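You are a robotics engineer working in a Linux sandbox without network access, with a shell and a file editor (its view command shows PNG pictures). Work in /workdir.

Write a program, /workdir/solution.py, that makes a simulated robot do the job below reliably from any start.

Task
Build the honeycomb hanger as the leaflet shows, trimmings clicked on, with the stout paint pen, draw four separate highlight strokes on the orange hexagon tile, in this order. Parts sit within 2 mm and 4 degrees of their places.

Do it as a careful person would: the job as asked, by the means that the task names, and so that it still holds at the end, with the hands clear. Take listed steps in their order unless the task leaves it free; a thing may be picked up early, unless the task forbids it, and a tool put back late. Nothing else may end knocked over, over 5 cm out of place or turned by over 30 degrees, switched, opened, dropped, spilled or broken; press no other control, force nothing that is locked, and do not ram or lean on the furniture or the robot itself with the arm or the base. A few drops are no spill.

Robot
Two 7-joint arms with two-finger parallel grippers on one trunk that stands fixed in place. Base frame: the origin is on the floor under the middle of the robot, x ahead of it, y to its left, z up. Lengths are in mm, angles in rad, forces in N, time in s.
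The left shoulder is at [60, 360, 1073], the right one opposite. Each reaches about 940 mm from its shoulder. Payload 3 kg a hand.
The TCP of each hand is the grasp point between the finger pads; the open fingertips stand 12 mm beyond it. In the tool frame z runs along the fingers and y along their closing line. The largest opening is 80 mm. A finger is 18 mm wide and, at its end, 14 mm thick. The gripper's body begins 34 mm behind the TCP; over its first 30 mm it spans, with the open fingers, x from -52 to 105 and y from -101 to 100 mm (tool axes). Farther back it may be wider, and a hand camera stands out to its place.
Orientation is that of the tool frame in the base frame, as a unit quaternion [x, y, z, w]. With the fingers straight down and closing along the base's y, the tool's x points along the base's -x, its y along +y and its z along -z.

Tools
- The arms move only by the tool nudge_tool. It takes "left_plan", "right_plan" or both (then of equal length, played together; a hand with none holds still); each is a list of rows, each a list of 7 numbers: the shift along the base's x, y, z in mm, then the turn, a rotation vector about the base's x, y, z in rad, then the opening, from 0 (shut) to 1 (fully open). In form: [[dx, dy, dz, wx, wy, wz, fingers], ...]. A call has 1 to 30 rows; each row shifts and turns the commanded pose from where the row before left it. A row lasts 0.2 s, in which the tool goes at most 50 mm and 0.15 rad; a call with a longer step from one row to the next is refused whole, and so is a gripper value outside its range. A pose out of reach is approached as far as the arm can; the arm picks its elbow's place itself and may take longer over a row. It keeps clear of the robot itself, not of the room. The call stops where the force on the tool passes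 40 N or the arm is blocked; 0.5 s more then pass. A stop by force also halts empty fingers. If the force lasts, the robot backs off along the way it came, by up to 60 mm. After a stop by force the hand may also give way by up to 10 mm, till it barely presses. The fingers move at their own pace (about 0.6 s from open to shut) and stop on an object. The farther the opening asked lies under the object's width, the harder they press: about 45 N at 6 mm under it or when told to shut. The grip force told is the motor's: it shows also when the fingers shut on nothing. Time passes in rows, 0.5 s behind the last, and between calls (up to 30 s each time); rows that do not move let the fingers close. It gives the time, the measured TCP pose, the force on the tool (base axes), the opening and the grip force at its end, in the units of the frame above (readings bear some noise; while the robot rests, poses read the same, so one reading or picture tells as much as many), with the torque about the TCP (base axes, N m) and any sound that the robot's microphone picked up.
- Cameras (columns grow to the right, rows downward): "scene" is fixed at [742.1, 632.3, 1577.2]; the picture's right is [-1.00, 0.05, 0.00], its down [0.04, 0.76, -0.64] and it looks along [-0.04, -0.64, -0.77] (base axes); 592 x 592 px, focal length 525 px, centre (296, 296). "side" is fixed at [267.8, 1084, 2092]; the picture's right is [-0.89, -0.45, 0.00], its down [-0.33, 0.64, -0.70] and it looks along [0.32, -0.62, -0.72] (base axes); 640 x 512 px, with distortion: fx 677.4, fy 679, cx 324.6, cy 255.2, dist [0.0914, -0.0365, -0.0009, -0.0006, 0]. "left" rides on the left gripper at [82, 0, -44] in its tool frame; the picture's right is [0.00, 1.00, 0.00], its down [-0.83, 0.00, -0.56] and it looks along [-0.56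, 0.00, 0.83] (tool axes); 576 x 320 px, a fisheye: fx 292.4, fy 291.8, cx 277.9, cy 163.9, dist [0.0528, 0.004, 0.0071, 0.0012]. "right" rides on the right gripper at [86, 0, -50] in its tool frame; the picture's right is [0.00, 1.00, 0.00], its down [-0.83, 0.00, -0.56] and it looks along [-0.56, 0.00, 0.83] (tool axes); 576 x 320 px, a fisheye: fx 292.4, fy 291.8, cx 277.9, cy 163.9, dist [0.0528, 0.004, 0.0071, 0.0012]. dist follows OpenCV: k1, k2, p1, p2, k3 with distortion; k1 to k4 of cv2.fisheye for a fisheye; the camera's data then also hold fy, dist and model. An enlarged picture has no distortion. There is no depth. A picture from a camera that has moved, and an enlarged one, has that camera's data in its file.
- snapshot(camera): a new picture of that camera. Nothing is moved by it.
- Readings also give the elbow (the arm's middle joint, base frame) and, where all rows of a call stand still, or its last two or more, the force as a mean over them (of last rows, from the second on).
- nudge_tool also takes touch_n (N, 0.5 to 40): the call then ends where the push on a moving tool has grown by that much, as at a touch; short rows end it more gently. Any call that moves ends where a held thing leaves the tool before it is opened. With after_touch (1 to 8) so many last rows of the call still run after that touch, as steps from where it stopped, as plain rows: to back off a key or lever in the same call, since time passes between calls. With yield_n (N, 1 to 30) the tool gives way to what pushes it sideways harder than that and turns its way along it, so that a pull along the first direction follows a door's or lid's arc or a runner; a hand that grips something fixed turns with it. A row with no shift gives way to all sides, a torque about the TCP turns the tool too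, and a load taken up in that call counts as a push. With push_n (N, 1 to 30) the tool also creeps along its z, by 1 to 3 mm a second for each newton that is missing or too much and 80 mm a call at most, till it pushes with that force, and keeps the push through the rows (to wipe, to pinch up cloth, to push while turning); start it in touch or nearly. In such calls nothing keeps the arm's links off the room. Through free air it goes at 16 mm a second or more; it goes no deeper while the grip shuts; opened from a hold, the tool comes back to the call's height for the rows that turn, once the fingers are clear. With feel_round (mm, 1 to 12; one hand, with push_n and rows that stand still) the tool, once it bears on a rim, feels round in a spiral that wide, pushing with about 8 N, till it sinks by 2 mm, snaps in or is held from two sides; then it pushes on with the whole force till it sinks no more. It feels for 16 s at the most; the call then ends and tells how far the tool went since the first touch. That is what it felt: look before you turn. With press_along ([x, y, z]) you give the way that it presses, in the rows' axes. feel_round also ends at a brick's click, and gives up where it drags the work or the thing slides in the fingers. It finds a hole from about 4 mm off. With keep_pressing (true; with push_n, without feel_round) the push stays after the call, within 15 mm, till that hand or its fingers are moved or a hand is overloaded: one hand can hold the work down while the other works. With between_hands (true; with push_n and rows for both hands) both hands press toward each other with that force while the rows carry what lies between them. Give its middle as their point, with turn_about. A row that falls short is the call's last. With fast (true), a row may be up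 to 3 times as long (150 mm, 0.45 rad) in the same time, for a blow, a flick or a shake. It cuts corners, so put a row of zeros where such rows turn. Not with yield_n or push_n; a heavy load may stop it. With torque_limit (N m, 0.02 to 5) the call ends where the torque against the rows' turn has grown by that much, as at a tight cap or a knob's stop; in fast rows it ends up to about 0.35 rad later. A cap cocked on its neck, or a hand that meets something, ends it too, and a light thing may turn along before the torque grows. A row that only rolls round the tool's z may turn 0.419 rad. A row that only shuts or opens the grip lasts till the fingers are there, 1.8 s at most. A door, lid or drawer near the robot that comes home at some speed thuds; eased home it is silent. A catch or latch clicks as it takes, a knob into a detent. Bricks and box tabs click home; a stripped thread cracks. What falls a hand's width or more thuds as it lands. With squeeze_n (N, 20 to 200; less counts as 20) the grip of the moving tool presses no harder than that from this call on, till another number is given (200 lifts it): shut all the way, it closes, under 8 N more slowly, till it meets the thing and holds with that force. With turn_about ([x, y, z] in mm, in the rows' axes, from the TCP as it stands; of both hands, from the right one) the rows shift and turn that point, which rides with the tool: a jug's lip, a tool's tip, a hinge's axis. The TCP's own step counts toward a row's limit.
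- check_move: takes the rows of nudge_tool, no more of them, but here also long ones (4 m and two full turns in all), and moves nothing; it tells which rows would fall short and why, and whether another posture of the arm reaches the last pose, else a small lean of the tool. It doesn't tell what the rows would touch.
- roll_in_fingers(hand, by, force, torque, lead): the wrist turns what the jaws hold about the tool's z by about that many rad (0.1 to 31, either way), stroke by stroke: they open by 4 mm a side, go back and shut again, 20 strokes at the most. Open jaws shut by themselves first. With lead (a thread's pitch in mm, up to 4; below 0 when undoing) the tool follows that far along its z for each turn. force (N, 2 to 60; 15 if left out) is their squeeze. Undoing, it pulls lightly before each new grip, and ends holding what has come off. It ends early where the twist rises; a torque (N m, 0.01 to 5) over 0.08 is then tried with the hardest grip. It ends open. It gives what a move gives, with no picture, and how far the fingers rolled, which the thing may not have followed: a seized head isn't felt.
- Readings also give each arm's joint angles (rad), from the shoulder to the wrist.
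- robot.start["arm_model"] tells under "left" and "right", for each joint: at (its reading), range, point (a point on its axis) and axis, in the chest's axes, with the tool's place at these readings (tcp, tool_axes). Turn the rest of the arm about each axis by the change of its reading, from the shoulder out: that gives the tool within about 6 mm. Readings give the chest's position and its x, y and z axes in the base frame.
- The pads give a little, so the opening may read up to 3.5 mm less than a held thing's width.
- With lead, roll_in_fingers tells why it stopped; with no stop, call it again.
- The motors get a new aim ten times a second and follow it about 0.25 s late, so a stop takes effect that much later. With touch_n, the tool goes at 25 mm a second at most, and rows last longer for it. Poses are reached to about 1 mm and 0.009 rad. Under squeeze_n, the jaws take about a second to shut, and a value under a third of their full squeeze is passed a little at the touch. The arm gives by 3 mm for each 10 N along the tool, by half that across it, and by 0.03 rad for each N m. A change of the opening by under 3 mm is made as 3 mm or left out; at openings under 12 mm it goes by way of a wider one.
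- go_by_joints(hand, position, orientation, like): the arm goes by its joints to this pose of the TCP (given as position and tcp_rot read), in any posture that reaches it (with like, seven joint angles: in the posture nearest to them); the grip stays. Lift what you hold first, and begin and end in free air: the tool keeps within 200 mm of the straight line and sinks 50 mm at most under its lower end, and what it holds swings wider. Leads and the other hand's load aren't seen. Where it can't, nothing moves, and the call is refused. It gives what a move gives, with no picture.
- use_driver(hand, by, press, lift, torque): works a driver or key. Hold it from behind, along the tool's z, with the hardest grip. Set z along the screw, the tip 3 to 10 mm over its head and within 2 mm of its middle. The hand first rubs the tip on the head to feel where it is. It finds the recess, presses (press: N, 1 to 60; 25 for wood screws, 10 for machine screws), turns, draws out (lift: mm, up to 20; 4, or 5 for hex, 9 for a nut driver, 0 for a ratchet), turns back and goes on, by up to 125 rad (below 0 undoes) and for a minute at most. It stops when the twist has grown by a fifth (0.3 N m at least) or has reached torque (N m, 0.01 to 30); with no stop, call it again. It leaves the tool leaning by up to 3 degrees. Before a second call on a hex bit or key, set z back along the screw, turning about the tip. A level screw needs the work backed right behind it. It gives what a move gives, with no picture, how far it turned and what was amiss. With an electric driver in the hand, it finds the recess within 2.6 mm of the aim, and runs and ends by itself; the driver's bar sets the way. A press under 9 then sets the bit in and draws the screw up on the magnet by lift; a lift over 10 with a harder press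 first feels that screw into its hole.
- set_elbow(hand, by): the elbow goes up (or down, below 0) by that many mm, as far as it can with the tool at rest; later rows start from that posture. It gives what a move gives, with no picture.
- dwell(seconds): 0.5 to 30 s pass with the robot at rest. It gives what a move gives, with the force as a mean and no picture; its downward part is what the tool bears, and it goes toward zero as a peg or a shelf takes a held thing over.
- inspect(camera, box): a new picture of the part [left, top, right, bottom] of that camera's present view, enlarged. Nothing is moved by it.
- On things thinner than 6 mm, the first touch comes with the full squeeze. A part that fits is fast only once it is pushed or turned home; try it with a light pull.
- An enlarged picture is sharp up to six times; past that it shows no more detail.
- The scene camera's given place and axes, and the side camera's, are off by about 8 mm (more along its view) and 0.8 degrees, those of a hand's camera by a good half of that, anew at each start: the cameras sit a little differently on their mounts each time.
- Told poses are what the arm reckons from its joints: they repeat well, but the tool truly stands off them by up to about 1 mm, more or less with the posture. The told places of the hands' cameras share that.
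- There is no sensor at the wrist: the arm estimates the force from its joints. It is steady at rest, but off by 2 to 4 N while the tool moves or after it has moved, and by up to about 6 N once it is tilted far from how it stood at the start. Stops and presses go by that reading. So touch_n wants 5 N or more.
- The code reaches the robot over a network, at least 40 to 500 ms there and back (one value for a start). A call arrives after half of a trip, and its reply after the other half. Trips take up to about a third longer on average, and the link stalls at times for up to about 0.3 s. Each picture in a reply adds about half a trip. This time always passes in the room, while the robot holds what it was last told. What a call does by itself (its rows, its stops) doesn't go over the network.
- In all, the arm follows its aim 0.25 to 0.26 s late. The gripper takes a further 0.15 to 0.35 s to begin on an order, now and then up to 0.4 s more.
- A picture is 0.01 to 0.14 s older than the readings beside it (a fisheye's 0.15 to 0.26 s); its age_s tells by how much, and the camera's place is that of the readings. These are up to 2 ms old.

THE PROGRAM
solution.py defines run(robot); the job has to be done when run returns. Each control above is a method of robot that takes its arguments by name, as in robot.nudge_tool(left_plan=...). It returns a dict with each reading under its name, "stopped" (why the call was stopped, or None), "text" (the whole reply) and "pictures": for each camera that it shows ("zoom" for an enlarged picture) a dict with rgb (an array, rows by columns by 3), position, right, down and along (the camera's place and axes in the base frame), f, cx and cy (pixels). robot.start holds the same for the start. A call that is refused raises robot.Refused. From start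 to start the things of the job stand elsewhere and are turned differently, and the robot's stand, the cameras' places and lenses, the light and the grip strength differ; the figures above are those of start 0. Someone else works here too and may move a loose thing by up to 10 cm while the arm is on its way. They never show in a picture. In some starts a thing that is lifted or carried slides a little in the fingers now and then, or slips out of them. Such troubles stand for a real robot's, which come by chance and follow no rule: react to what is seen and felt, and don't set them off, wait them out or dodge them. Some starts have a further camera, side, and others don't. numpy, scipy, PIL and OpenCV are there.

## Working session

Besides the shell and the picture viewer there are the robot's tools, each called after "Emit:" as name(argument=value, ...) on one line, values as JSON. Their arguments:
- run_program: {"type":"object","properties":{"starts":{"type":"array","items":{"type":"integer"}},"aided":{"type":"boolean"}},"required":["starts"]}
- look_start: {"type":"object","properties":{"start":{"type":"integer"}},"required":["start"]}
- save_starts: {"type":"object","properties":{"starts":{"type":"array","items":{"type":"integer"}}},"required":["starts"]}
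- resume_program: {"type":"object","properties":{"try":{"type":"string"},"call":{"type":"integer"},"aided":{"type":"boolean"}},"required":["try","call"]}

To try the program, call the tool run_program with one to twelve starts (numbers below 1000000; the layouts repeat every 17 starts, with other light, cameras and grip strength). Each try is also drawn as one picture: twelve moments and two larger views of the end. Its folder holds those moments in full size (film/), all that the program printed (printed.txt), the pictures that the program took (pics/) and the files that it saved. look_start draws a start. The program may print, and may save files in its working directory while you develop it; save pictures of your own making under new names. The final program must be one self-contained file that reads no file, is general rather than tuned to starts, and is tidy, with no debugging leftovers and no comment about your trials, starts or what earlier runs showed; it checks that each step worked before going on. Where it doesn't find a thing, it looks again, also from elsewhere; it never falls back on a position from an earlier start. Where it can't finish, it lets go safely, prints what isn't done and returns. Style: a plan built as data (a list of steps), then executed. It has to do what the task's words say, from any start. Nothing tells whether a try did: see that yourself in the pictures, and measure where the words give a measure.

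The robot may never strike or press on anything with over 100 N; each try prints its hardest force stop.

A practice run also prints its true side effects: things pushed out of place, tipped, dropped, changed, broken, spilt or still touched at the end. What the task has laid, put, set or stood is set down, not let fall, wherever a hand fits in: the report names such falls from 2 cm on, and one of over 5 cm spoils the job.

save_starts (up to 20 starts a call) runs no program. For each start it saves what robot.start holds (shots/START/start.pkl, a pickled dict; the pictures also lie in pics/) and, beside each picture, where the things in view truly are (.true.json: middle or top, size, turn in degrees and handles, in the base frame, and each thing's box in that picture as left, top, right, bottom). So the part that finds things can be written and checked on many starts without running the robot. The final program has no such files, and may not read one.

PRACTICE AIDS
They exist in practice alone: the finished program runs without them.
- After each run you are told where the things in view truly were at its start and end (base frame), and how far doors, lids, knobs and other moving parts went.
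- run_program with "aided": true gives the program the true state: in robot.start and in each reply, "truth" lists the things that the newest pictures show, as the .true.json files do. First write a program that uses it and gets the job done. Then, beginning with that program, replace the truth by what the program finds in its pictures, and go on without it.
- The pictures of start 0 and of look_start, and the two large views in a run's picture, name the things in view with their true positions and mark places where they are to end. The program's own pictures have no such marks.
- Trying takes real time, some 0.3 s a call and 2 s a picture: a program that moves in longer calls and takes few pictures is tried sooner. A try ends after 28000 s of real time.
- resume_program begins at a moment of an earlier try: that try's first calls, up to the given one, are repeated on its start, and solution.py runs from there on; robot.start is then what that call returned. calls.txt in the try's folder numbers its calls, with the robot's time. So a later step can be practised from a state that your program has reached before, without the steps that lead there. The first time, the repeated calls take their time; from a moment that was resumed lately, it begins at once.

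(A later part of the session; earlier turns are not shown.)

```bash
cd /workdir && cat dev/p5_bench.py
```

```text
# --------------------------------------------------------------------------- the table and what is on it

ROOM = 2.5                                  # the least distance that a finger or a load keeps from a thing
COSY, EASY = 0.78, 0.88                     # the strain allowed where there is a choice, and for fine work
FARTHEST, UTMOST = 0.965, 0.995             # that for coarse work, and for a thing that can't be got otherwise
HOPELESS = 3000                             # the cost from which a move is not worth making


class Bench:
    """What is known of the table: its height and outline, the leaflet, and the poses of the things."""

    def __init__(self, height):
        self.height = height
        self.outline = self.sides = self.leaflet = None
        self.at, self.mounted = {}, set()
        self.shunned = []       # the stances in which a hand has failed
        self.tabulated = None   # the things' discs, kept till one of them moves

    def lay_out(self, charts):
        """Takes the table's outline and the leaflet's lower edge from the charts."""
        bare = np.vstack([chart.points[::3, ::3][chart.bare[::3, ::3]] for chart in charts])[:, :2]
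        rows = np.unique(bare[:, 0] // 20, return_inverse=True)[1]
        self.sides = [np.median(end(bare[:, 1], rows, np.arange(rows.max() + 1)))
                      for end in (ndimage.minimum, ndimage.maximum)]
        self.outline = ConvexHull(bare[(bare[:, 1] > self.sides[0]) & (bare[:, 1] < self.sides[1])]).equations
        paper = np.vstack([chart.points[chart.paper] for chart in charts])
        if len(paper) < 500:
            raise Trouble("the leaflet is not in view")
        y, column = np.unique(paper[:, 1] // 6 * 6 + 3, return_inverse=True)
        x = ndimage.minimum(paper[:, 0], column, np.arange(len(y)))
        lines = [(slope, offset) for slope in np.arange(-0.6, 0.61, 0.02) for offset in (x - slope * y)[::3]]
        slope, offset = max(lines, key=lambda line: np.sum(abs(x - line[0] * y - line[1]) < 5))
        foot = y[abs(x - slope * y - offset) < 9]
        middle = (foot.min() + foot.max()) / 2
        self.leaflet = (pose(offset + slope * middle, middle, self.height, -np.arctan(slope)),
                        np.ptp(foot) / 2 * np.hypot(1, slope))

    def askew(self, name, T=None):
        """Whether a thing lies tipped or on top of others, as after a fall."""
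        T = self.at[name] if T is None else T
        if name == "pen":
            return lean_of(T) > 10 * DEG
        return name not in self.mounted and (lean_of(T) > 5 * DEG or name in SEATS and T[2, 3] > self.height + 4)

    def group(self, name):
        """The thing and all that moves with it."""
        riders = {"frame": self.mounted, "stand": {"pen"}}.get(name, set())
        return {name} | {rider for rider in riders if rider in self.at and not self.askew(rider)}

    def put(self, name, T):
        if name == "frame":
            self.at.update({part: T @ SEATS[part] for part in self.mounted})
        if name == "stand" and name in self.at and "pen" in self.group(name):
            self.at["pen"] = T @ inv(self.at["stand"]) @ self.at["pen"]
        self.at[name], self.tabulated = T, None

    def fasten(self, name):
        self.mounted = self.mounted | {name}
        self.put(name, self.seat(name))

    def unfasten(self, name):
        self.mounted = self.mounted - {name}

    def forget(self, *names):
        self.at, self.tabulated = {name: T for name, T in self.at.items() if name not in names}, None

    def supposing(self, name, T):
        """The bench as it would be with a thing at that pose."""
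        other = copy.copy(self)
        other.at = dict(self.at)
        other.put(name, T)
        return other

    def seat(self, name):
        return self.at["frame"] @ SEATS[name]

    def footprint(self, name):
        """A thing with its riders as (x, y, lowest z, radius)."""
        return np.vstack([KINDS[n].discs(self.at[n])[:, :4] for n in self.group(name)])

    def covered(self):
        """The discs (x, y, radius) of the table on which things stand."""
        return np.vstack([self.footprint(name) for name in self.at] + [np.zeros((0, 4))])[:, [0, 1, 3]]

    def on_table(self, balls):
        return np.all(balls[:, :2] @ self.outline[:, :2].T + self.outline[:, 2] + balls[:, 3:] < 0)

    def distances(self, balls, skip=()):
        """How far the balls keep from each thing that reaches up to them, from the leaflet and the room."""
        if self.tabulated is None:
            self.tabulated = {name: KINDS[name].discs(T) for name, T in self.at.items()}
        found = {}
        for name, discs in self.tabulated.items():
            low = balls[balls[:, 2] < discs[:, 4].max() + 1]
            if name not in skip and len(low):
                apart = cdist(low[:, :2], discs[:, :2]) - low[:, 3:] - discs[:, 3]
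                found[name] = np.where(low[:, 2:3] < discs[:, 4] + 1, apart, np.inf).min()
        foot, half_width = self.leaflet
        behind, along, above = apply(inv(foot), balls[:, :3]).T
        found["leaflet"] = np.min(np.maximum(LEAFLET_LEAN * above - behind, abs(along) - half_width) - balls[:, 3]) - 8
        inside = np.minimum(balls[:, 1] - self.sides[0], self.sides[1] - balls[:, 1]) - balls[:, 3] + 35
        found["room"] = np.min(inside[above < 280], initial=np.inf)
        if balls[:, 2].min() < self.height - 3:
            found["table"] = 0.0
        return found

    def in_the_way(self, balls, skip=(), room=ROOM):
        return {name for name, distance in self.distances(balls, skip).items() if distance < room}

    def neared(self, name, balls):
        """What a thing would come too close to on a way, given as its footprints from the first one on."""
        before = self.distances(balls[:len(self.footprint(name))], self.group(name))
        return {other for other, distance in self.distances(balls, self.group(name)).items()
                if distance < min(ROOM, before.get(other, np.inf) - 1)}


class Hold(NamedTuple):
    """A grip that a hand can take, with what it costs, what is in its way, and how much room it has."""

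    cost: float
    hand: Hand
    grip: Grip
    stance: np.ndarray
    blockers: set
    room: float


class Move(NamedTuple):
    """A thing is to be taken like this and shifted to the goal, lifted by that much."""

    name: str
    hold: Hold
    goal: np.ndarray
    lift: float


class Push(NamedTuple):
    """A thing is to be pushed by the shut fingertips as they go from one stance to the other."""

    name: str
    hand: Hand
    start: np.ndarray
    end: np.ndarray


class Planner:
    """Chooses hands, grips, places and ways for the things as they stand on a bench."""

    TILTS = {"frame": (0, 12, 20), "stand": (0, 15, 30, 42), "pen": (0, 15, 30, 42),
             "part": (0, 12, 20, -12, -22, -30, -37, -44)}

    def __init__(self, hands, bench, remote=None):
        self.hands, self.bench = hands, bench
        self.remote = remote    # a thing for which the arm may be stretched all but straight

    def supposing(self, name, T):
        return Planner(self.hands, self.bench.supposing(name, T))

    def holds(self, name, choice, T=None, strain=FARTHEST):
        """The grips of that choice that a hand reaches, the best first."""
        T, holds = self.bench.at[name] if T is None else T, []
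        own = self.bench.group(name) - (set(PEGS) if name == "frame" else set())
        for hand, grip in itertools.product(self.hands, choice):
            stance = hand.wound(grip.stance(T))
            if hand.strain(stance) < strain:
                apart = self.bench.distances(hand.balls(stance, grip.gap()), own)
                room = min(apart.values())
                failures = sum(norm((stance - failed) * [1, 1, 0, 40, 40]) < 12 for failed in self.bench.shunned)
                cost = (300 * max(0, hand.strain(stance) - 0.7) + 8 * abs(hand.wrist_turn(stance))
                        + 3 * max(0, 15 - room) + 90 * abs(grip.tilt - grip.pitch(T))
                        + (80 + 8 * grip.tips) * grip.rough + 150 * failures)
                holds.append(Hold(cost, hand, grip, stance, {n for n in apart if apart[n] < ROOM}, room))
        return sorted(holds, key=lambda hold: hold.cost)

    def handles(self, name):
        """The holds by which a thing can be shifted."""
        kind, T, tilts = KINDS[name], self.bench.at[name], self.TILTS.get(name, self.TILTS["part"])
        choice = frame_handles(self.bench.mounted) if name == "frame" else kind.handles
        if name == "stand" and "pen" not in self.bench.group(name):
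            choice = kind.pinches
        if self.bench.askew(name):
            rises = [(grip, abs(grip.across(T)[2])) for grip in kind.pinches]
            choice = [grip for grip, rise in rises
                      if rise < 0.3 and grip.tips + rise * grip.width / 2 < kind.height - 3.5]
            if lean_of(T) > 150 * DEG:      # a thing on its back rolls over most easily about its longest line
                choice = [grip for grip in choice if grip.width > 0.95 * max(other.width for other in choice)]
            tilts = self.TILTS["part"]
        choice = [grip._replace(tilt=tilt * DEG) for grip in choice for tilt in tilts]
        choice = [grip for grip in choice if grip.rough or abs(grip.tilt - grip.pitch(T)) < 100 * DEG]
        return self.holds(name, choice, strain=UTMOST if name == self.remote else FARTHEST)

    def placings(self, name):
        """The free holds on a part just over its seat."""
        holds = self.holds(name, KINDS[name].grips, self.bench.seat(name) @ pose(z=2), EASY)
        return [hold for hold in holds if not hold.blockers]

    def mounting(self, name, strain=0.94):
        """The best pair of holds to take a part and put it on its seat in one go, or None."""
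        period, placings = KINDS[name].period, self.placings(name) if lean_of(self.bench.at[name]) < 5 * DEG else []
        pairs = [(pick, place) for pick in self.holds(name, KINDS[name].grips, strain=strain) if not pick.blockers
                 for place in placings if place.hand is pick.hand
                 and (not period or abs(wrap(pick.grip.heading - place.grip.heading, period)) < 0.01)]
        return min(pairs, key=lambda p: p[0].cost + p[1].cost + 12 * abs(p[0].stance[3] - p[1].stance[3]), default=None)

    def sweep(self, hand, stances, gap, load=None, strain=FARTHEST):
        """The balls of the hand and those of its load (name, pose in the hand) along a way; None if out of reach."""
        way = [stances[0], *between(stances, 14, 0.14)]
        if max(hand.strain(stance) for stance in way) > strain + 0.01:
            return None
        carried = [np.zeros((0, 4))]
        if load:
            name, held = load
            carried = [self.bench.supposing(name, tool_pose(stance) @ held).footprint(name) for stance in way]
        return np.vstack([hand.balls(stance, gap) for stance in way]), np.vstack(carried)

    def route(self, hand, start, goal, heights, gap, load=None):
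        """Stances from start to goal: up to one of the heights, across, if need be by a detour, and down.

        A load stays over the table and goes round other things rather than over them.
        """
        start, goal = hand.wound(start), hand.wound(goal)
        vias = [(start[:2] + goal[:2]) / 2, *box(range(480, 840, 30), hand.sign * np.arange(-180, 520, 35), [0])[:, :2]]
        radius, things = KINDS[load[0]].radius if load else 0, self.bench.covered()

        def toll(a, b):
            over = (cdist(np.linspace(a, b, 25), things[:, :2]) - things[:, 2]).min(1) < radius + 8 if load else 0
            return norm(b - a) * (1 + 6 * np.mean(over))

        vias = [via for via in vias if not load or self.bench.on_table(np.r_[via, 0, radius + 25][None])]
        vias.sort(key=lambda via: toll(start[:2], via) + toll(via, goal[:2]))
        for height, via in itertools.product(heights, vias[:40:1 if load else 2] + vias[40:200:8]):
            up, over = (at_height(s, max(height, s[2])) for s in (start, goal))
            share = (norm(via - up[:2]) + 1) / (norm(via - up[:2]) + norm(via - over[:2]) + 2)
            way = [up, hand.wound(np.r_[via, (up + share * (over - up))[2:]]), over]
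            swept = self.sweep(hand, way, gap, load, max(FARTHEST, hand.strain(start), hand.strain(goal)))
            if swept and not self.bench.in_the_way(np.vstack(swept)):
                return way + [goal]
        raise Trouble("no free way for the hand")

    def shifting(self, name, hold, goal, lift):
        """What is in the way of a straight shift of a thing, and the balls that it sweeps."""
        ends = [hold.stance, hold.hand.wound(hold.grip.landing(self.bench.at[name], goal))]
        stances = [at_height(end, max(ends[0][2], ends[1][2]) + lift) for end in ends]
        held = inv(tool_pose(hold.stance)) @ self.bench.at[name]
        strain = max(FARTHEST, hold.hand.strain(hold.stance))
        swept = self.sweep(hold.hand, stances, hold.grip.gap(), (name, held), strain)
        if not swept:
            return {"reach"}, None
        hand = np.vstack([swept[0], *(hold.hand.balls(end, hold.grip.gap()) for end in ends)])
        load = swept[1] + [0, 0, 0, 4]
        blockers = self.bench.in_the_way(hand, self.bench.group(name)) | self.bench.neared(name, load)
        return blockers, np.vstack([hand, load])

    def goals(self, name, xs, ys, turns, per_turn, tipped=False):
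        """Poses on a grid, at rest or tipped as the thing is, each with how far it would have to go."""
        T, kind = self.bench.at[name], KINDS[name]
        here = kind.middle(T)[:2]
        attitude = pose(yaw=yaw_of(T)) @ (PEN_LYING if name == "pen" else np.eye(4))
        if tipped:
            attitude = pose(*-here, -kind.lowest(T)) @ T
        goals = [(norm(here - (x, y)) + per_turn * abs(turn), pose(x, y, self.bench.height, turn) @ attitude)
                 for x, y, turn in box(xs, ys, np.array(turns) * DEG)]
        return sorted(goals, key=lambda goal: goal[0])

    def places(self, name, tipped=False):
        """The poses to which a thing may be shifted, the nearest first."""
        T = self.bench.at[name]
        if name == "stand":
            # Dragged by its pen, the stand turns till a corner leads; along its diagonals it keeps its turn.
            goals = [T @ pose(*far * unit((corner + aside) * DEG))
                     for far in range(40, 300, 20) for aside in (0, -12, 12) for corner in range(45, 360, 90)]
        else:
            grid = range(560, 860, 25), range(-500, 501, 25), (0, -45, 45, -90, 90)
            least = 0 if self.bench.askew(name) and not tipped else 15
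            goals = [goal for far, goal in self.goals(name, *grid, 50, tipped) if far >= least]
        return [goal for goal in goals if any(norm(goal[:2, 3] - hand.shoulder[:2]) < 780 for hand in self.hands)]

    def shift_to(self, name, goals, suits=lambda goal: True):
        """A move that takes a thing to the first of these goals that is free and suits, or None."""
        T, askew = self.bench.at[name], self.bench.askew(name)
        holds = [hold for hold in self.handles(name) if not hold.blockers]
        margin = [0, 0, 0, -20 if name == "frame" else 15]
        for goal in goals if holds else ():
            there = self.bench.supposing(name, goal)
            footprint = there.footprint(name)
            if there.in_the_way(footprint, there.group(name), 18) or not there.on_table(footprint + margin):
                continue
            able = [hold for hold in holds[:60] if hold.hand.strain(hold.grip.landing(T, goal)) < FARTHEST
                    and (not askew or hold.grip.rights(T, goal))][:8]
            if able and suits(goal):
                for lift, hold in itertools.product((32, 48) if askew else (0, 30), able):
                    barred = lift and not askew and (hold.grip.rough or name in ("stand", "frame"))
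                    if not (barred or self.shifting(name, hold, goal, lift)[0]):
                        return Move(name, hold, goal, lift)
        return None

    def handy(self, name):
        """Whether a hand can take a thing firmly and with ease."""
        if self.bench.askew(name):
            return name == "pen" and self.standing_up(COSY) is not None
        return any(not hold.blockers for hold in self.holds(name, KINDS[name].grips, strain=COSY))

    def shift_aside(self, name, balls=None, frame=None, ready=True):
        """A move that takes a thing clear of the balls, to where it is handy or even ready for mounting."""
        final = self if frame is None else self.supposing("frame", frame)

        def suits(goal):
            there = final.supposing(name, goal)
            if balls is not None and there.bench.in_the_way(balls, room=15) & there.bench.group(name):
                return False
            if ready and name in SEATS:
                pair = there.mounting(name, COSY)
                return pair is not None and pair[0].room > 2 * ROOM
            return there.handy(name)

        return self.shift_to(name, self.places(name), suits)

    def shift_tipped(self, name):
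        """A move that takes a tipped part, as it lies, to where a hand can stand it up."""

        def suits(goal):
            upright = pose(*KINDS[name].middle(goal)[:2], self.bench.height, yaw_of(goal))
            return any(not hold.blockers and hold.grip.rights(goal, upright)
                       and max(map(hold.hand.strain, (hold.stance, hold.grip.landing(goal, upright)))) < EASY
                       for hold in self.supposing(name, goal).handles(name))

        return self.shift_to(name, self.places(name, tipped=True), suits)

    def way_for(self, name):
        """The next move towards getting a part mounted that can't be mounted from where it lies."""
        move = self.shift_aside(name) or (None if self.handy(name) else self.shift_aside(name, ready=False))
        if move is None and name in SEATS and self.bench.askew(name):
            move = self.shift_tipped(name)
        loose = set(self.bench.at) - self.bench.group("frame") - {name}
        blocked = [(hold.cost + 200 * len(movers) + 200 * ("stand" in movers), hold, movers)
                   for hold in self.handles(name) if hold.blockers and hold.blockers <= loose
                   for movers in [sorted({"stand" if n == "pen" else n for n in hold.blockers})]]
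        for _, hold, movers in sorted(blocked, key=lambda entry: entry[0])[:4]:
            if move is None:
                inward = np.r_[70 * unit(hold.hand.bearing(hold.stance)), 0, 0, 0]
                balls = np.vstack([hold.hand.balls(hold.stance - k * inward, hold.grip.gap()) for k in range(3)])
                move = self.shift_aside(movers[0], balls) or self.shift_aside(movers[0], balls, ready=False)
        if move or self.remote:
            return move
        return self.frame_away(name) or self.pushing(name) or Planner(self.hands, self.bench, name).way_for(name)

    def frame_away(self, name):
        """A move that draws the frame back from a thing which lies too close to it for the fingers, or None."""

        def hindered(F):
            holds = self.supposing("frame", F).handles(name)
            return sum(not hold.blockers.isdisjoint(self.bench.group("frame")) for hold in holds)

        def frees(F):
            return hindered(F) < before / 2

        T, steps = self.bench.at["frame"], np.arange(-90, 91, 15)
        before = hindered(T)
        if not before or KINDS[name].lowest(self.bench.at[name]) > self.bench.height + 4:
            return None
        goals = [F for _, F in self.goals("frame", T[0, 3] + steps, T[1, 3] + steps, (0, -15, 15, -30, 30), 150)]
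        return (self.shift_to("frame", goals, lambda F: self.supposing("frame", F).workable() and frees(F))
                or self.shift_to("frame", goals, frees))

    def pushing(self, name):
        """The shortest push that gives the hands more ways to take a thing, or None."""

        def pushed(far, side):
            return pose(*far * unit(side)) @ self.bench.at[name]

        def ways(T):
            return sum(not hold.blockers for hold in self.supposing(name, T).handles(name))

        before = ways(self.bench.at[name])
        for far in (15, 30, 45, 60, 75, 90, 120, 150):
            choice = []
            for side in np.arange(0, 360, 15) * DEG:
                lane = np.vstack([self.bench.supposing(name, pushed(gone, side)).footprint(name)
                                  for gone in range(0, far + 1, 5)]) + [0, 0, 4, -2]
                if self.bench.on_table(lane) and not self.bench.neared(name, lane):
                    choice.append((ways(pushed(far, side)), side))
            for after, side in sorted(choice, reverse=True):
                push = after > before + 2 and self.push_along(name, side, far)
                if push:
                    return push
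        return None

    def push_along(self, name, side, far):
        """A push on the middle of a thing towards that side, as low as the fingertips get; or None."""
        T, kind, way = self.bench.at[name], KINDS[name], unit(side)
        middle, discs = kind.middle(T)[:2], kind.discs(T)
        met = discs[abs((discs[:, :2] - middle) @ unit(side + 90 * DEG)) < discs[:, 3] + FINGER_WIDTH / 2]
        behind = middle + way * (np.min((met[:, :2] - middle) @ way - met[:, 3]) - 18)
        if any(norm(behind - failed[:2]) < 6 for failed in self.bench.shunned):
            return None
        heights = np.arange(max(met[:, 2].min(), self.bench.height) + 3, met[:, 4].max() - 3, 1.5)
        for z, tilt, heading, hand in itertools.product(heights, (0, 20, -30, -44), (0, 180, 90, 270), self.hands):
            start = hand.wound(Grip(heading * DEG, 0, 0, tilt=tilt * DEG).stance(pose(*behind, z, side)))
            end = hand.wound(start + np.r_[(far + 7) * way, 0, 0, 0])
            swept = self.sweep(hand, [start, end], 0)
            if swept and not (self.bench.in_the_way(swept[0], {name}) or self.bench.in_the_way(hand.balls(start, 0))):
                return Push(name, hand, start, end)
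        return None

    def stowing(self, hand, tilt, strain=FARTHEST):
        """The best hold on the pen in its stand for a hand that is tilted against it by that much, or None."""
        choice = [grip._replace(tilt=tilt) for grip in KINDS["pen"].grips]
        holds = [hold for hold in self.holds("pen", choice, self.bench.at["stand"] @ pose(z=PEN_FOOT), strain)
                 if hold.hand is hand and not hold.blockers]
        return min(holds, key=lambda hold: hold.cost - 70 * tilt * np.cos(hold.stance[3] - hand.bearing(hold.stance)),
                   default=None)

    def standing_up(self, strain=EASY):
        """The best hold on the fallen pen with which it can be stood in its stand, or None."""
        for hold in self.handles("pen"):
            tilt = hold.grip.tilt - hold.grip.pitch(self.bench.at["pen"])
            fits = hold.grip.tips == PEN_TIPS and -71 * DEG < tilt < 56 * DEG and hold.hand.strain(hold.stance) < strain
            if fits and not hold.blockers and self.stowing(hold.hand, tilt):
                return hold
        return None

    def drawing(self):
        """The best pair of holds to take the pen and to draw with it on the orange tile, or None."""
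        stowed = self.supposing("pen", self.bench.at["stand"] @ pose(z=PEN_FOOT)) if self.bench.askew("pen") else self
        picks = {(hold.hand, hold.grip.tilt): hold for hold in stowed.handles("pen")[::-1] if not hold.blockers}
        choice = [Grip(side * 90 * DEG, 2 * PEN_RADIUS, PEN_TIPS, tilt=tilt * DEG)
                  for side in (1, -1) for tilt in self.TILTS["pen"]]
        pairs = [(picks[hold.hand, hold.grip.tilt], hold)
                 for hold in self.holds("pen", choice, self.bench.seat("orange") @ pose(0, -8, TILE_HEIGHT), 0.92)
                 if (hold.hand, hold.grip.tilt) in picks and not hold.blockers]
        return min(pairs, key=lambda pair: pair[0].cost + pair[1].cost, default=None)

    def workable(self):
        """Whether all the work that is left can be done with the frame where it is."""
        left = set(SEATS) - self.bench.mounted
        return all(self.placings(name) for name in left) and self.drawing() is not None

    def frame_move(self):
        """The next move towards a frame that the hands can work on; None if they can."""
        bench, loose = self.bench, set(SEATS) - self.bench.mounted

        def handovers(F):
            """About how many shifts the loose parts would need with the frame at that pose."""
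            count = 0
            for name in loose:
                places = np.array([(F @ SEATS[name])[:2, 3], bench.at[name][:2, 3]])
                away = [norm(places - hand.shoulder[:2]) for hand in self.hands]
                count += min((1 * (part > 785) + 1 * (part > 880) for seat, part in away if seat < 768), default=99)
            return count

        turns = (0, -12, 12, -25, 25, -50, 50, -75, 75)
        goals = self.goals("frame", range(620, 800, 15), range(-160, 161, 20), turns, 200)
        goals = sorted(((cost + 40 + 120 * handovers(F), F) for cost, F in goals), key=lambda goal: goal[0])
        least = 120 * handovers(bench.at["frame"]) if self.workable() else HOPELESS
        best, obstacles, lane = None, [], None
        holds = [hold for hold in self.handles("frame") if hold.blockers <= loose]
        for cost, F in goals:
            if cost >= least:
                break
            there = self.supposing("frame", F)
            footprint = there.bench.footprint("frame")
            crowding = there.bench.in_the_way(footprint, bench.group("frame"), 14)
            if cost + 170 * len(crowding) >= least or not crowding <= loose or not bench.on_table(footprint):
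                continue
            there.bench.forget(*crowding)
            for hold in holds[:10] if there.workable() else ():
                blockers, swept = self.shifting("frame", hold, F, 0)
                total = cost + 0.3 * hold.cost + 170 * len(blockers | crowding)
                if blockers <= loose and total < least:
                    least, best = total, Move("frame", hold, F, 0)
                    obstacles, lane = sorted(blockers | crowding), np.vstack([swept, footprint])
        if least >= HOPELESS:
            raise Trouble("there is no place for the frame that the hands reach")
        if not obstacles:
            return best
        moves = (self.shift_aside(name, lane, best.goal, ready) for ready in (True, False) for name in obstacles)
        move = next((move for move in moves if move), None)
        if move is None:
            raise Trouble("the frame's way can't be cleared")
        return move
```

```bash
cd /workdir && cat dev/p7_job.py
```

```text
# --------------------------------------------------------------------------- the work

LIFTS = (42.0, 62.0, 92.0, 150.0)   # heights above the table at which a load may be carried, the lowest first
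# Where a hole is tried for its peg, along and across the line of sight; the camera judges distance least well.
PEG_SEARCH = [(0, 0), (0, 0), (1.3, 0), (-1.3, 0), (0, 1.2), (0, -1.2), (2.5, 0), (-2.5, 0)]
PRESSES = ((32, 1.0), (40, 1.0), (40, 2.5))     # the force and the step of each press on a trimming
# The strokes run along the orange tile's x; they lie at these y.
STROKES, STROKE_LENGTH = (4.0, -4.0, -12.0, -20.0), 25.0
NIB_DEPTHS = (1.6, 2.4, 3.2, 3.2)   # how far past its touch the pen is aimed; the arm's give turns that into a push


class Load:
    """A thing in a hand: its pose in the tool's axes, and the stance in which it was taken."""

    def __init__(self, name, hold, T):
        self.name, self.hand, self.grip, self.origin = name, hold.hand, hold.grip, hold.hand.stance
        self.held = inv(self.hand.tool) @ T
        self.width = self.gap = self.hand.gap
        self.tries = 0          # how often the hand has tried to get rid of it

    def pose(self):
        return self.hand.tool @ self.held

    def shape(self):
        squeezed = self.name == "bow" and self.gap < 13
        return bow_shape(round(self.gap + 1, 1) / 16) if squeezed else KINDS[self.name].shape

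    def gone(self):
        """Whether the fingers have closed on nothing."""
        if abs(self.hand.gap - self.gap) > 0.4 or self.hand.slipped():
            self.hand.settle_grip()
            self.gap = self.hand.gap
        return self.gap < min(0.5 * self.width, 6)

    def stance_at(self, point, stance):
        """A stance with this one's heading and tilt that brings the thing to the point."""
        return stance + np.r_[point - (tool_pose(stance) @ self.held)[:3, 3], 0, 0]

    def stance_for(self, T):
        """The stance that brings the thing to this pose, upright as far as the hand can make it."""
        return self.stance_at(T[:3, 3], self.hand.wound(stance_of(T @ inv(self.held))))


class Job(Scout):
    """The actions that the plan is made of."""

    def __init__(self, robot):
        super().__init__(robot)
        self.placed = {}        # for each part, the hand and the stance that put it on its seat
        self.clicked = set()
        self.doubted = set()    # the tiles that a mishap may have dislodged
        self.begun = set()      # the strokes that the pen has started on
        self.stand_trail = []   # the places from which the pen's stand was shifted

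    # ----- taking and shifting

    def find_again(self, hand, name):
        """Looks for a thing that is not where it was thought to be."""
        if not (name in self.fallen and self.sight_fallen(hand, name, KINDS[name].middle(self.bench.at[name]))):
            self.search({"stand" if name == "pen" and name not in self.fallen else name})

    def take(self, name, hold):
        """Grips a thing, looking at it on the way.  Tells whether it still lay as the hold was meant for."""
        hand, grip, stance = hold.hand, hold.grip, hold.stance
        askew = self.bench.askew(name)
        self.travel(hand, raised(stance, HOVER), grip.gap())
        for height, shift in ((HOVER, 14), (0, 5)):
            if not self.sight(hand, name, shift, 0.25):
                if askew and not height:
                    break
                self.find_again(hand, name)
                return False
            T = self.bench.at[name]
            stance = hand.wound(grip.stance(T))
            stance[2] += max(0, self.bench.height - 0.5 - KINDS[name].lowest(T))
            blockers = self.bench.in_the_way(hand.balls(stance, grip.gap()), self.bench.group(name), 0)
            unforeseen = blockers - hold.blockers or askew != self.bench.askew(name)
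            moved = norm(stance[:2] - hold.stance[:2]) > 10 or abs(stance[3] - hold.stance[3]) > 30 * DEG
            if moved or height and unforeseen:
                return False
            if height:
                self.follow(hand, raised(stance, 30))
            if height or norm(stance[:2] - hand.tool[:2, 3]) > 1.5 or abs(stance[3] - hand.stance[3]) > 2 * DEG:
                arrived = hand.move(stance, step=4, rest=3, touch_n=10)
                if not arrived and norm(hand.tool[:3, 3] - stance[:3]) > (5 if askew else 2.5):
                    self.bench.shunned.append(stance)
                    raise Trouble(f"the fingers do not get down to the {KINDS[name].title}")
        hand.grip(0)
        loosely = grip.rough or askew or name == "bow"
        if not (6 < hand.gap < grip.gap() - 3 if loosely else -3.5 < hand.gap - grip.width < 2):
            self.bench.shunned.append(stance)
            self.let_go(hand, grip.gap())
            raise Trouble(f"the fingers did not close on the {KINDS[name].title}")
        return True

    def let_go(self, hand, gap):
        hand.grip(gap)
        self.load = None
        self.follow(hand, raised(hand.stance, 10), raised(hand.stance, HOVER), step=15, rest=3)

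    def shift(self, move):
        """Slides a thing over the table, or lifts it a little on the way, and sees where it ends."""
        name, hand, grip = move.name, move.hold.hand, move.hold.grip
        if not self.take(name, move.hold):
            return
        load, askew = Load(name, move.hold, self.bench.at[name]), self.bench.askew(name)
        goal = hand.wound(grip.landing(self.bench.at[name], move.goal))
        if not askew:
            goal[2] = load.origin[2]
        top = max(goal[2], load.origin[2]) + move.lift + 0.5
        if not hand.move(at_height(load.origin, top), at_height(goal, top), step=15):
            goal = at_height(hand.stance, goal[2])
        if move.lift and not load.gone():
            hand.move(raised(goal, -4), step=3, touch_n=8)
        elif not load.gone():
            hand.move(goal, step=4, rest=2)
        if KINDS[name].tumbles and (grip.rough or load.gone()):
            self.fallen.add(name)
        T = load.pose()
        self.bench.put(name, T if askew else pose(*T[:2, 3], self.bench.height, yaw_of(T)))
        self.lost.add(name)
        self.let_go(hand, grip.gap())
        turn = np.pi if grip.rough or name == "stand" else 0.3
        if askew or load.gap < 6 or not self.sight(hand, name, 25 if grip.rough else 12, turn):
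            self.find_again(hand, name)
        self.lost.discard(name)

    def push(self, name, hand, start, end):
        """Pushes a thing along with the shut fingertips, and sees where it ends."""
        expected = KINDS[name].middle(self.bench.at[name])
        self.travel(hand, raised(start, HOVER), FULL_GAP)
        if not self.sight(hand, name, 14, 0.25):
            return self.find_again(hand, name)
        if norm(KINDS[name].middle(self.bench.at[name]) - expected) > 4:
            return
        self.bench.shunned.append(start)
        self.fallen.add(name)
        self.follow(hand, raised(start, 25), gap=0, rest=5)
        if hand.move(start, step=3, touch_n=8):
            hand.move(end, step=3, touch_n=10)
        self.follow(hand, raised(hand.stance, HOVER), step=15, rest=3)
        self.sight(hand, "frame", 14, 0.15)
        self.search({name})

    def make_way(self, move):
        """Pushes or shifts a thing, and remembers from where if it is the pen's stand."""
        if isinstance(move, Push):
            return self.push(*move)
        if move.name == "stand":
            self.stand_trail.append(self.bench.at["stand"])
        self.shift(move)

    def bring_frame(self):
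        """Slides the frame to where the hands can work on it, first clearing its way."""
        for _ in range(10):
            move = self.planner.frame_move()
            if move is None:
                return
            self.make_way(move)
            if move.name == "frame" and norm(self.bench.at["frame"][:2, 3] - move.goal[:2, 3]) < 10:
                return
        raise Trouble("the frame could not be brought within reach")

    def fetch(self, name):
        """Takes a part so that it can be mounted, first shifting what it takes.  Gives the stance for placing it."""
        for _ in range(14):
            if not self.bench.askew(name) and not self.planner.placings(name):
                self.bring_frame()
            pair = self.planner.mounting(name)
            if pair is None:
                move = self.planner.way_for(name)
                if move is None:
                    break
                self.make_way(move)
            elif self.take(name, pair[0]):
                self.take_up(name, pair[0])
                return pair[1].stance
        self.lost.add(name)
        raise Trouble(f"the {KINDS[name].title} could not be taken")

    def take_up(self, name, hold):
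        self.load = Load(name, hold, self.bench.at[name])
        self.bench.forget(name)
        self.fallen.discard(name)
        self.measure_load()

    def check_load(self):
        if self.load.gone():
            raise Trouble(f"the {KINDS[self.load.name].title} slipped out of the fingers")

    def measure_load(self):
        """Finds how the load sits in the fingers, where it may have slid."""
        self.check_load()
        load = self.load
        view = self.picture(load.hand, load.name, load.pose(), 6)
        found = self.fit(load.hand, load.name, load.pose(), 4, 0.15, (0.7, 0.02), view)
        for slide in (0, 10, 20, 28) if load.name == "pen" else (0,):
            if found.quality < 0.78:
                loose = self.fit(load.hand, load.name, load.pose() @ pose(z=-slide), 8, 0.3, (8, 0.15), view)
                found = max(found, loose, key=BY_QUALITY)
        if found.quality < CONVINCING:
            raise Trouble(f"the {KINDS[load.name].title} does not sit right in the fingers")
        load.held = inv(load.hand.tool) @ found.pose

    def carry(self, goal):
        """Brings the load to the goal, as low over the table as it can go."""
        load, hand = self.load, self.load.hand
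        ground = hand.stance[2] - load.pose()[2, 3] + self.bench.height
        way = self.planner.route(hand, hand.stance, goal, ground + np.array(LIFTS), load.gap, (load.name, load.held))
        self.follow(hand, *way, step=20, rest=3)

    def approach(self, hand, stance):
        """Comes down on a stance in stages, each of which makes up for the miss of the one before."""
        for height, step in ((6, 2.5), (3, 1.5), (0, 1.5)):
            self.follow(hand, raised(stance, height), step=step, rest=2)

    def lower(self, hand, stance, force, step=1.2):
        """Goes down towards a stance till it meets that force.  Gives how far above the stance it stays."""
        deepest = raised(stance, -3 - 0.7 * force)
        hand.move(deepest, step=max(step, norm(deepest[:3] - hand.stance[:3]) / (MOST_ROWS - 1)), touch_n=force)
        if self.load:
            self.check_load()
        return hand.tool[2, 3] - stance[2]

    # ----- mounting

    def doubt_tiles(self):
        """Notes that the tiles which no trimming holds yet have to be looked at again."""
        self.doubted |= {tile for tile, trimming in zip(POCKETS, PEGS)
                         if tile in self.bench.mounted and trimming not in self.bench.mounted}

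    def sight_frame(self, hand, name):
        """Looks at the frame round a part's seat."""
        view = hand.look(apply(self.bench.seat(name), ring(75, 0)))
        if not (self.sight(hand, "frame", 5, 0.05, view=view) or self.sight(hand, "frame", 25, 0.3)):
            self.lost.add("frame")
            self.doubt_tiles()
            raise Trouble("the frame is not where it was")

    def line_up(self):
        """Looks at the load and the frame.  Gives the stance that puts the load on its seat."""
        load = self.load
        self.measure_load()
        self.sight_frame(load.hand, load.name)
        seat, period = self.bench.seat(load.name), KINDS[load.name].period
        turn = wrap(yaw_of(seat) - yaw_of(load.pose()), period) if period else 0
        return load.stance_for(pose(*seat[:3, 3], yaw_of(load.pose()) + turn))

    def thread(self):
        """Slips the load over its peg and down to its seat.  Gives the stance of the seat."""
        load, hand = self.load, self.load.hand
        peg = PEG_TOP - SEATS[load.name][2, 3]
        for tried, offset in enumerate(PEG_SEARCH):
            goal = self.line_up()
            goal[:2] += apply(pose(yaw=goal[3]), [*offset, 0])[:2]
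            self.approach(hand, raised(goal, peg + 2.5))
            if self.lower(hand, goal, 8) < (2.2 if load.name in POCKETS and not tried else 3.3):
                return goal
            self.follow(hand, at_height(hand.stance, goal[2] + peg + 11), step=5, rest=3)
        self.doubt_tiles()
        raise Trouble(f"the {KINDS[load.name].title} does not go onto its peg")

    def place(self, name):
        """Fetches a part and leaves it on its peg.  Pushed harder, a trimming could turn in the fingers and click."""
        placing = self.fetch(name)
        hand, gap, clicks = self.load.hand, self.load.grip.gap(), self.load.hand.clicks
        self.carry(raised(placing, PEG_TOP + 9 - SEATS[name][2, 3]))
        goal = self.thread()
        if name in PEGS and hand.clicks > clicks:
            self.clicked.add(name)
        self.bench.fasten(name)
        self.placed[name] = (hand, goal)
        self.let_go(hand, gap)

    def seated(self, name, turn):
        """Looks, if need be from other sides too, whether a part sits on its seat and within that turn."""
        kind = KINDS[name]
        proud = 1.5 if name in PEGS and name not in self.clicked else 0
        other_sides = [(hold.hand, hold.stance) for hold in self.planner.placings(name)[:2]]
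        for hand, stance in [self.placed[name]] + other_sides:
            self.hover(hand, stance)
            self.sight_frame(hand, name)
            seat = self.bench.seat(name) @ pose(z=proud)
            found = self.fit(hand, name, seat, 4, 0.15, (0.6, 0.03))
            miss = inv(seat) @ found.pose
            in_place = norm(miss[:2, 3]) < 2 and abs(miss[2, 3]) < 2.5 and lean_of(miss) < 4 * DEG
            in_line = not kind.period or abs(wrap(yaw_of(miss), kind.period)) < turn
            if found.quality > CONVINCING and in_place and in_line:
                return True
            if found.quality > 0.9 and name not in self.clicked:
                break
        return False

    def hover(self, hand, stance):
        if norm(hand.stance[:3] - raised(stance, HOVER)[:3]) > 15 or abs(hand.stance[3] - stance[3]) > 0.2:
            self.travel(hand, raised(stance, HOVER), 40)

    def press_home(self, name):
        """Presses on the top of a trimming with the shut fingers till it clicks."""
        hand, stance = self.placed[name]
        for force, step in PRESSES:
            clicks = hand.clicks
            self.hover(hand, stance)
            top = np.r_[apply(self.bench.seat(name), [0, 0, KINDS[name].height + FINGERTIP]), stance[3], 0]
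            self.follow(hand, raised(top, 20), gap=0, rest=5)
            self.follow(hand, raised(top, 5), step=5)
            self.lower(hand, top, force, step)
            if hand.clicks > clicks:
                self.clicked.add(name)
            self.follow(hand, raised(top, 20), step=5)
            self.follow(hand, raised(stance, HOVER), gap=40, rest=4)
            if name in self.clicked:
                return
            self.sight_frame(hand, name)
        raise Trouble(f"the {KINDS[name].title} does not click")

    def secure(self, name):
        """Puts a part on its seat, clicks it home if it is a trimming, and sees that it sits right."""
        if name not in self.bench.mounted:
            self.place(name)
        if name not in self.clicked and not self.seated(name, 2.2 * DEG):
            self.bench.unfasten(name)
            self.fallen.add(name)
            if not self.sight(self.placed[name][0], name, 6, 0.3):
                self.lost.add(name)
            raise Trouble(f"the {KINDS[name].title} does not sit right on its peg")
        if name in PEGS:
            if name not in self.clicked:
                self.press_home(name)
            if not self.seated(name, 4.5 * DEG):
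                raise Trouble(f"the {KINDS[name].title} clicked on, but is not seen in its place")

    def mount(self, name):
        """Secures a part, after the tiles that are in doubt."""
        for part in [tile for tile in POCKETS if tile in self.doubted] + [name]:
            self.secure(part)
            self.doubted.discard(part)

    # ----- drawing

    def fetch_pen(self):
        """Takes the pen out of its stand and carries it to the orange tile."""
        for _ in range(6):
            pair = self.planner.drawing()
            if pair is None:
                self.bring_frame()
            elif self.take("pen", pair[0]):
                hand = pair[0].hand
                self.take_up("pen", pair[0])
                self.follow(hand, raised(hand.stance, STAND_HEIGHT + 14 - PEN_FOOT), step=10, rest=3)
                self.check_pen()
                self.carry(raised(pair[1].stance, 36))
                return self.check_pen()
        raise Trouble("the pen could not be taken")

    def check_pen(self):
        """Finds how the pen sits in the fingers.  It can slide far, and has to be taken anew then."""
        self.measure_load()
        if norm(self.load.held[:3, 3]) > PEN_TIPS + FINGERTIP + 9:
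            raise Trouble("the pen has slid in the fingers")

    def nib_stance(self, x, y):
        """The stance that brings the nib to a point of the orange tile's face."""
        point = apply(self.bench.at["orange"], [x, y, TILE_HEIGHT])
        return self.load.stance_for(pose(*point, yaw_of(self.load.pose())))

    def view_tile(self):
        """Holds the pen where it hides none of the strokes, and looks at it and at the orange tile."""
        hand = self.load.hand
        beyond = self.nib_stance(0, 12 if unit(hand.stance[3]) @ self.bench.at["orange"][:2, 1] > 0 else -28)
        to_eye = hand.camera()[:3, 3] - self.load.pose()[:3, 3]
        stance = beyond + np.r_[24 * to_eye / to_eye[2], 0, 0]
        self.follow(hand, at_height(hand.stance, stance[2]), stance, step=10, rest=3)
        self.check_pen()
        self.sight_frame(hand, "orange")
        view = self.picture(hand, "orange", self.bench.at["orange"], 4)
        found = self.fit(hand, "orange", self.bench.at["orange"], 4, 0.1, view=view)
        if found.quality < CONVINCING:
            raise Trouble("the orange tile is not seen on its seat")
        self.bench.put("orange", levelled(found.pose))
        return view

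    def painted(self, view, y):
        """Whether the tile shows white along a stroke."""
        strip = box(np.linspace(-0.38, 0.38, 40) * STROKE_LENGTH, y + np.linspace(-2.5, 2.5, 21), [TILE_HEIGHT])
        rgb = view.sample(view.rgb, view.pixels(apply(self.bench.at["orange"], strip).reshape(40, 21, 3)))
        return np.mean(np.any(rgb[..., 2] > 0.55 * rgb[..., 0], axis=1)) > 0.8

    def draw(self, y):
        """Draws a stroke on the orange tile, pressing harder till it shows."""
        if self.load is None:
            self.return_pen()
            self.fetch_pen()
            if self.painted(self.view_tile(), y) and y in self.begun:
                return
        hand = self.load.hand
        for depth in NIB_DEPTHS:
            start, end = (self.nib_stance(side * STROKE_LENGTH / 2, y) for side in (-1, 1))
            self.follow(hand, at_height(start, hand.stance[2]), raised(start, 12), step=10)
            self.approach(hand, raised(start, 3))
            touch = self.lower(hand, start, 5, step=0.6)
            if abs(touch) < 2.5:
                self.begun.add(y)
                hand.move(raised(start, touch - depth), raised(start, touch - depth), raised(end, touch - depth),
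                          raised(end, touch - depth), raised(end, touch + 8), step=1.5)
                self.check_load()
            if self.painted(self.view_tile(), y) and y in self.begun:
                return
        raise Trouble("the pen leaves no stroke")

    def pick_up_pen(self):
        """Takes the fallen pen so that it can be stood up, first shifting it if need be."""
        for _ in range(10):
            hold = self.planner.standing_up()
            if hold is None:
                move = self.planner.way_for("pen")
                if move is None:
                    break
                self.make_way(move)
            elif self.take("pen", hold):
                return self.take_up("pen", hold)
        self.lost.add("pen")
        raise Trouble("the fallen pen could not be picked up")

    def return_pen(self):
        """Stands the pen in its stand, from the hand or from where it fell."""
        if self.load is None and self.bench.askew("pen"):
            self.pick_up_pen()
        if self.load is None:
            return
        load, hand = self.load, self.load.hand
        clear = STAND_HEIGHT + 2 - PEN_FOOT
        for _ in range(5):
            hold = self.planner.stowing(hand, np.arctan2(-load.held[0, 2], -load.held[2, 2]))
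            if hold is None:
                break
            self.carry(load.stance_at(apply(self.bench.at["stand"], [0, 0, STAND_HEIGHT + 26]), hold.stance))
            self.measure_load()
            if not self.sight(hand, "stand", 14, 0.25):
                self.search({"stand"})
                continue
            goal = load.stance_for(pose(*apply(self.bench.at["stand"], [0, 0, PEN_FOOT]), yaw_of(load.pose())))
            self.approach(hand, raised(goal, clear))
            if self.lower(hand, goal, 8, step=2) < 5:
                self.bench.put("pen", load.pose())
                self.let_go(hand, load.grip.gap())
                if self.sight(hand, "pen", 5, 0):
                    return
                self.lost.add("stand")
                raise Trouble("the pen is not seen in its stand")
            self.follow(hand, raised(goal, clear + 14), step=5, rest=3)
        raise Trouble("the pen does not go into its stand")

    def restore_stand(self):
        """Slides the pen's stand back the way it came, if it had to make way."""
        spots = sorted(box(range(-15, 16, 15), range(-15, 16, 15), [0]), key=norm)
        for _ in range(3 * len(self.stand_trail)):
            while self.stand_trail and norm(self.bench.at["stand"][:2, 3] - self.stand_trail[-1][:2, 3]) < 25:
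                self.stand_trail.pop()
            goals = [pose(*spot) @ home for home in self.stand_trail[-1:] for spot in spots]
            move = self.planner.shift_to("stand", goals)
            if move is None:
                break
            self.shift(move)
        if self.stand_trail:
            raise Trouble("the pen stand could not be put back")

    # ----- troubles

    def set_down(self):
        """Puts the load back where it came from; if that keeps failing, on what is below it."""
        load, hand = self.load, self.load.hand
        load.tries += 1
        if load.name == "pen" and load.tries == 1:
            return self.return_pen()
        if load.tries < 4:
            self.carry(raised(load.origin, STAND_HEIGHT + 14 if load.name == "pen" else 20))
        self.lower(hand, at_height(hand.stance, load.origin[2]), 8, step=2)
        self.lose()
        self.let_go(hand, load.grip.gap())

    def lose(self):
        """Notes that the load is out of the hand, and has to be looked for."""
        self.bench.put(self.load.name, self.load.pose())
        self.lost.add(self.load.name)
        self.fallen.add(self.load.name)
        self.load = None

    def clear_hands(self):
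        """Leaves both hands empty and well above the table."""
        if self.load and self.load.gone():
            print(f"the {KINDS[self.load.name].title} fell")
            self.load.hand.grip(self.load.grip.gap())   # the fingers may have shut on a peg instead
            self.lose()
        elif self.load:
            self.set_down()
        for hand in self.hands:
            if hand.stance[2] < self.bench.height + TRAVEL - 5:
                self.untwist(hand)
                self.follow(hand, at_height(hand.stance, max(self.bench.height + TRAVEL, hand.stance[2])), step=15)

    def attempt(self, step):
        """Does a step.  After a trouble it clears the hands, finds again what may have moved, and tries anew."""
        troubles = []
        while len(troubles) < TRIES and all(troubles.count(trouble) < REPEATS for trouble in troubles):
            try:
                if troubles:
                    self.clear_hands()
                    self.search(self.lost, skip=len(troubles) - 1)
                step.action(self, *step.arguments)
                return True
            except Exception as trouble:    # a refused call or a fit that breaks down is a trouble like the others
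                print(f"{step.text}: {trouble}")
                troubles.append(str(trouble))
        return False

    def withdraw(self):
        self.clear_hands()
        for hand in self.hands:
            self.park(hand)


# --------------------------------------------------------------------------- the plan

class Step(NamedTuple):
    text: str
    action: Callable
    arguments: tuple = ()


TRIES, REPEATS = 12, 5      # a step is given up after so many troubles, or so many of the same one
PLAN = [
    Step("take the hands out of the view", Job.withdraw),
    Step("find the parts", Job.survey),
    Step("bring the frame within reach", Job.bring_frame),
    *(Step(f"lay the {KINDS[name].title} into the frame", Job.mount, (name,)) for name in POCKETS),
    *(Step(f"click the {KINDS[name].title} on", Job.mount, (name,)) for name in PEGS),
    *(Step(f"draw stroke {k}", Job.draw, (y,)) for k, y in enumerate(STROKES, 1)),
    Step("put the pen back", Job.return_pen),
    Step("put the pen stand back", Job.restore_stand),
]
LEAVE = Step("let go and clear the hands", Job.withdraw)


def run(robot):
    job = Job(robot)
    left = list(itertools.dropwhile(job.attempt, PLAN))
    if not job.attempt(LEAVE):
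        left.append(LEAVE)
    print("not done: " + "; ".join(step.text for step in left) if left else "done")
```

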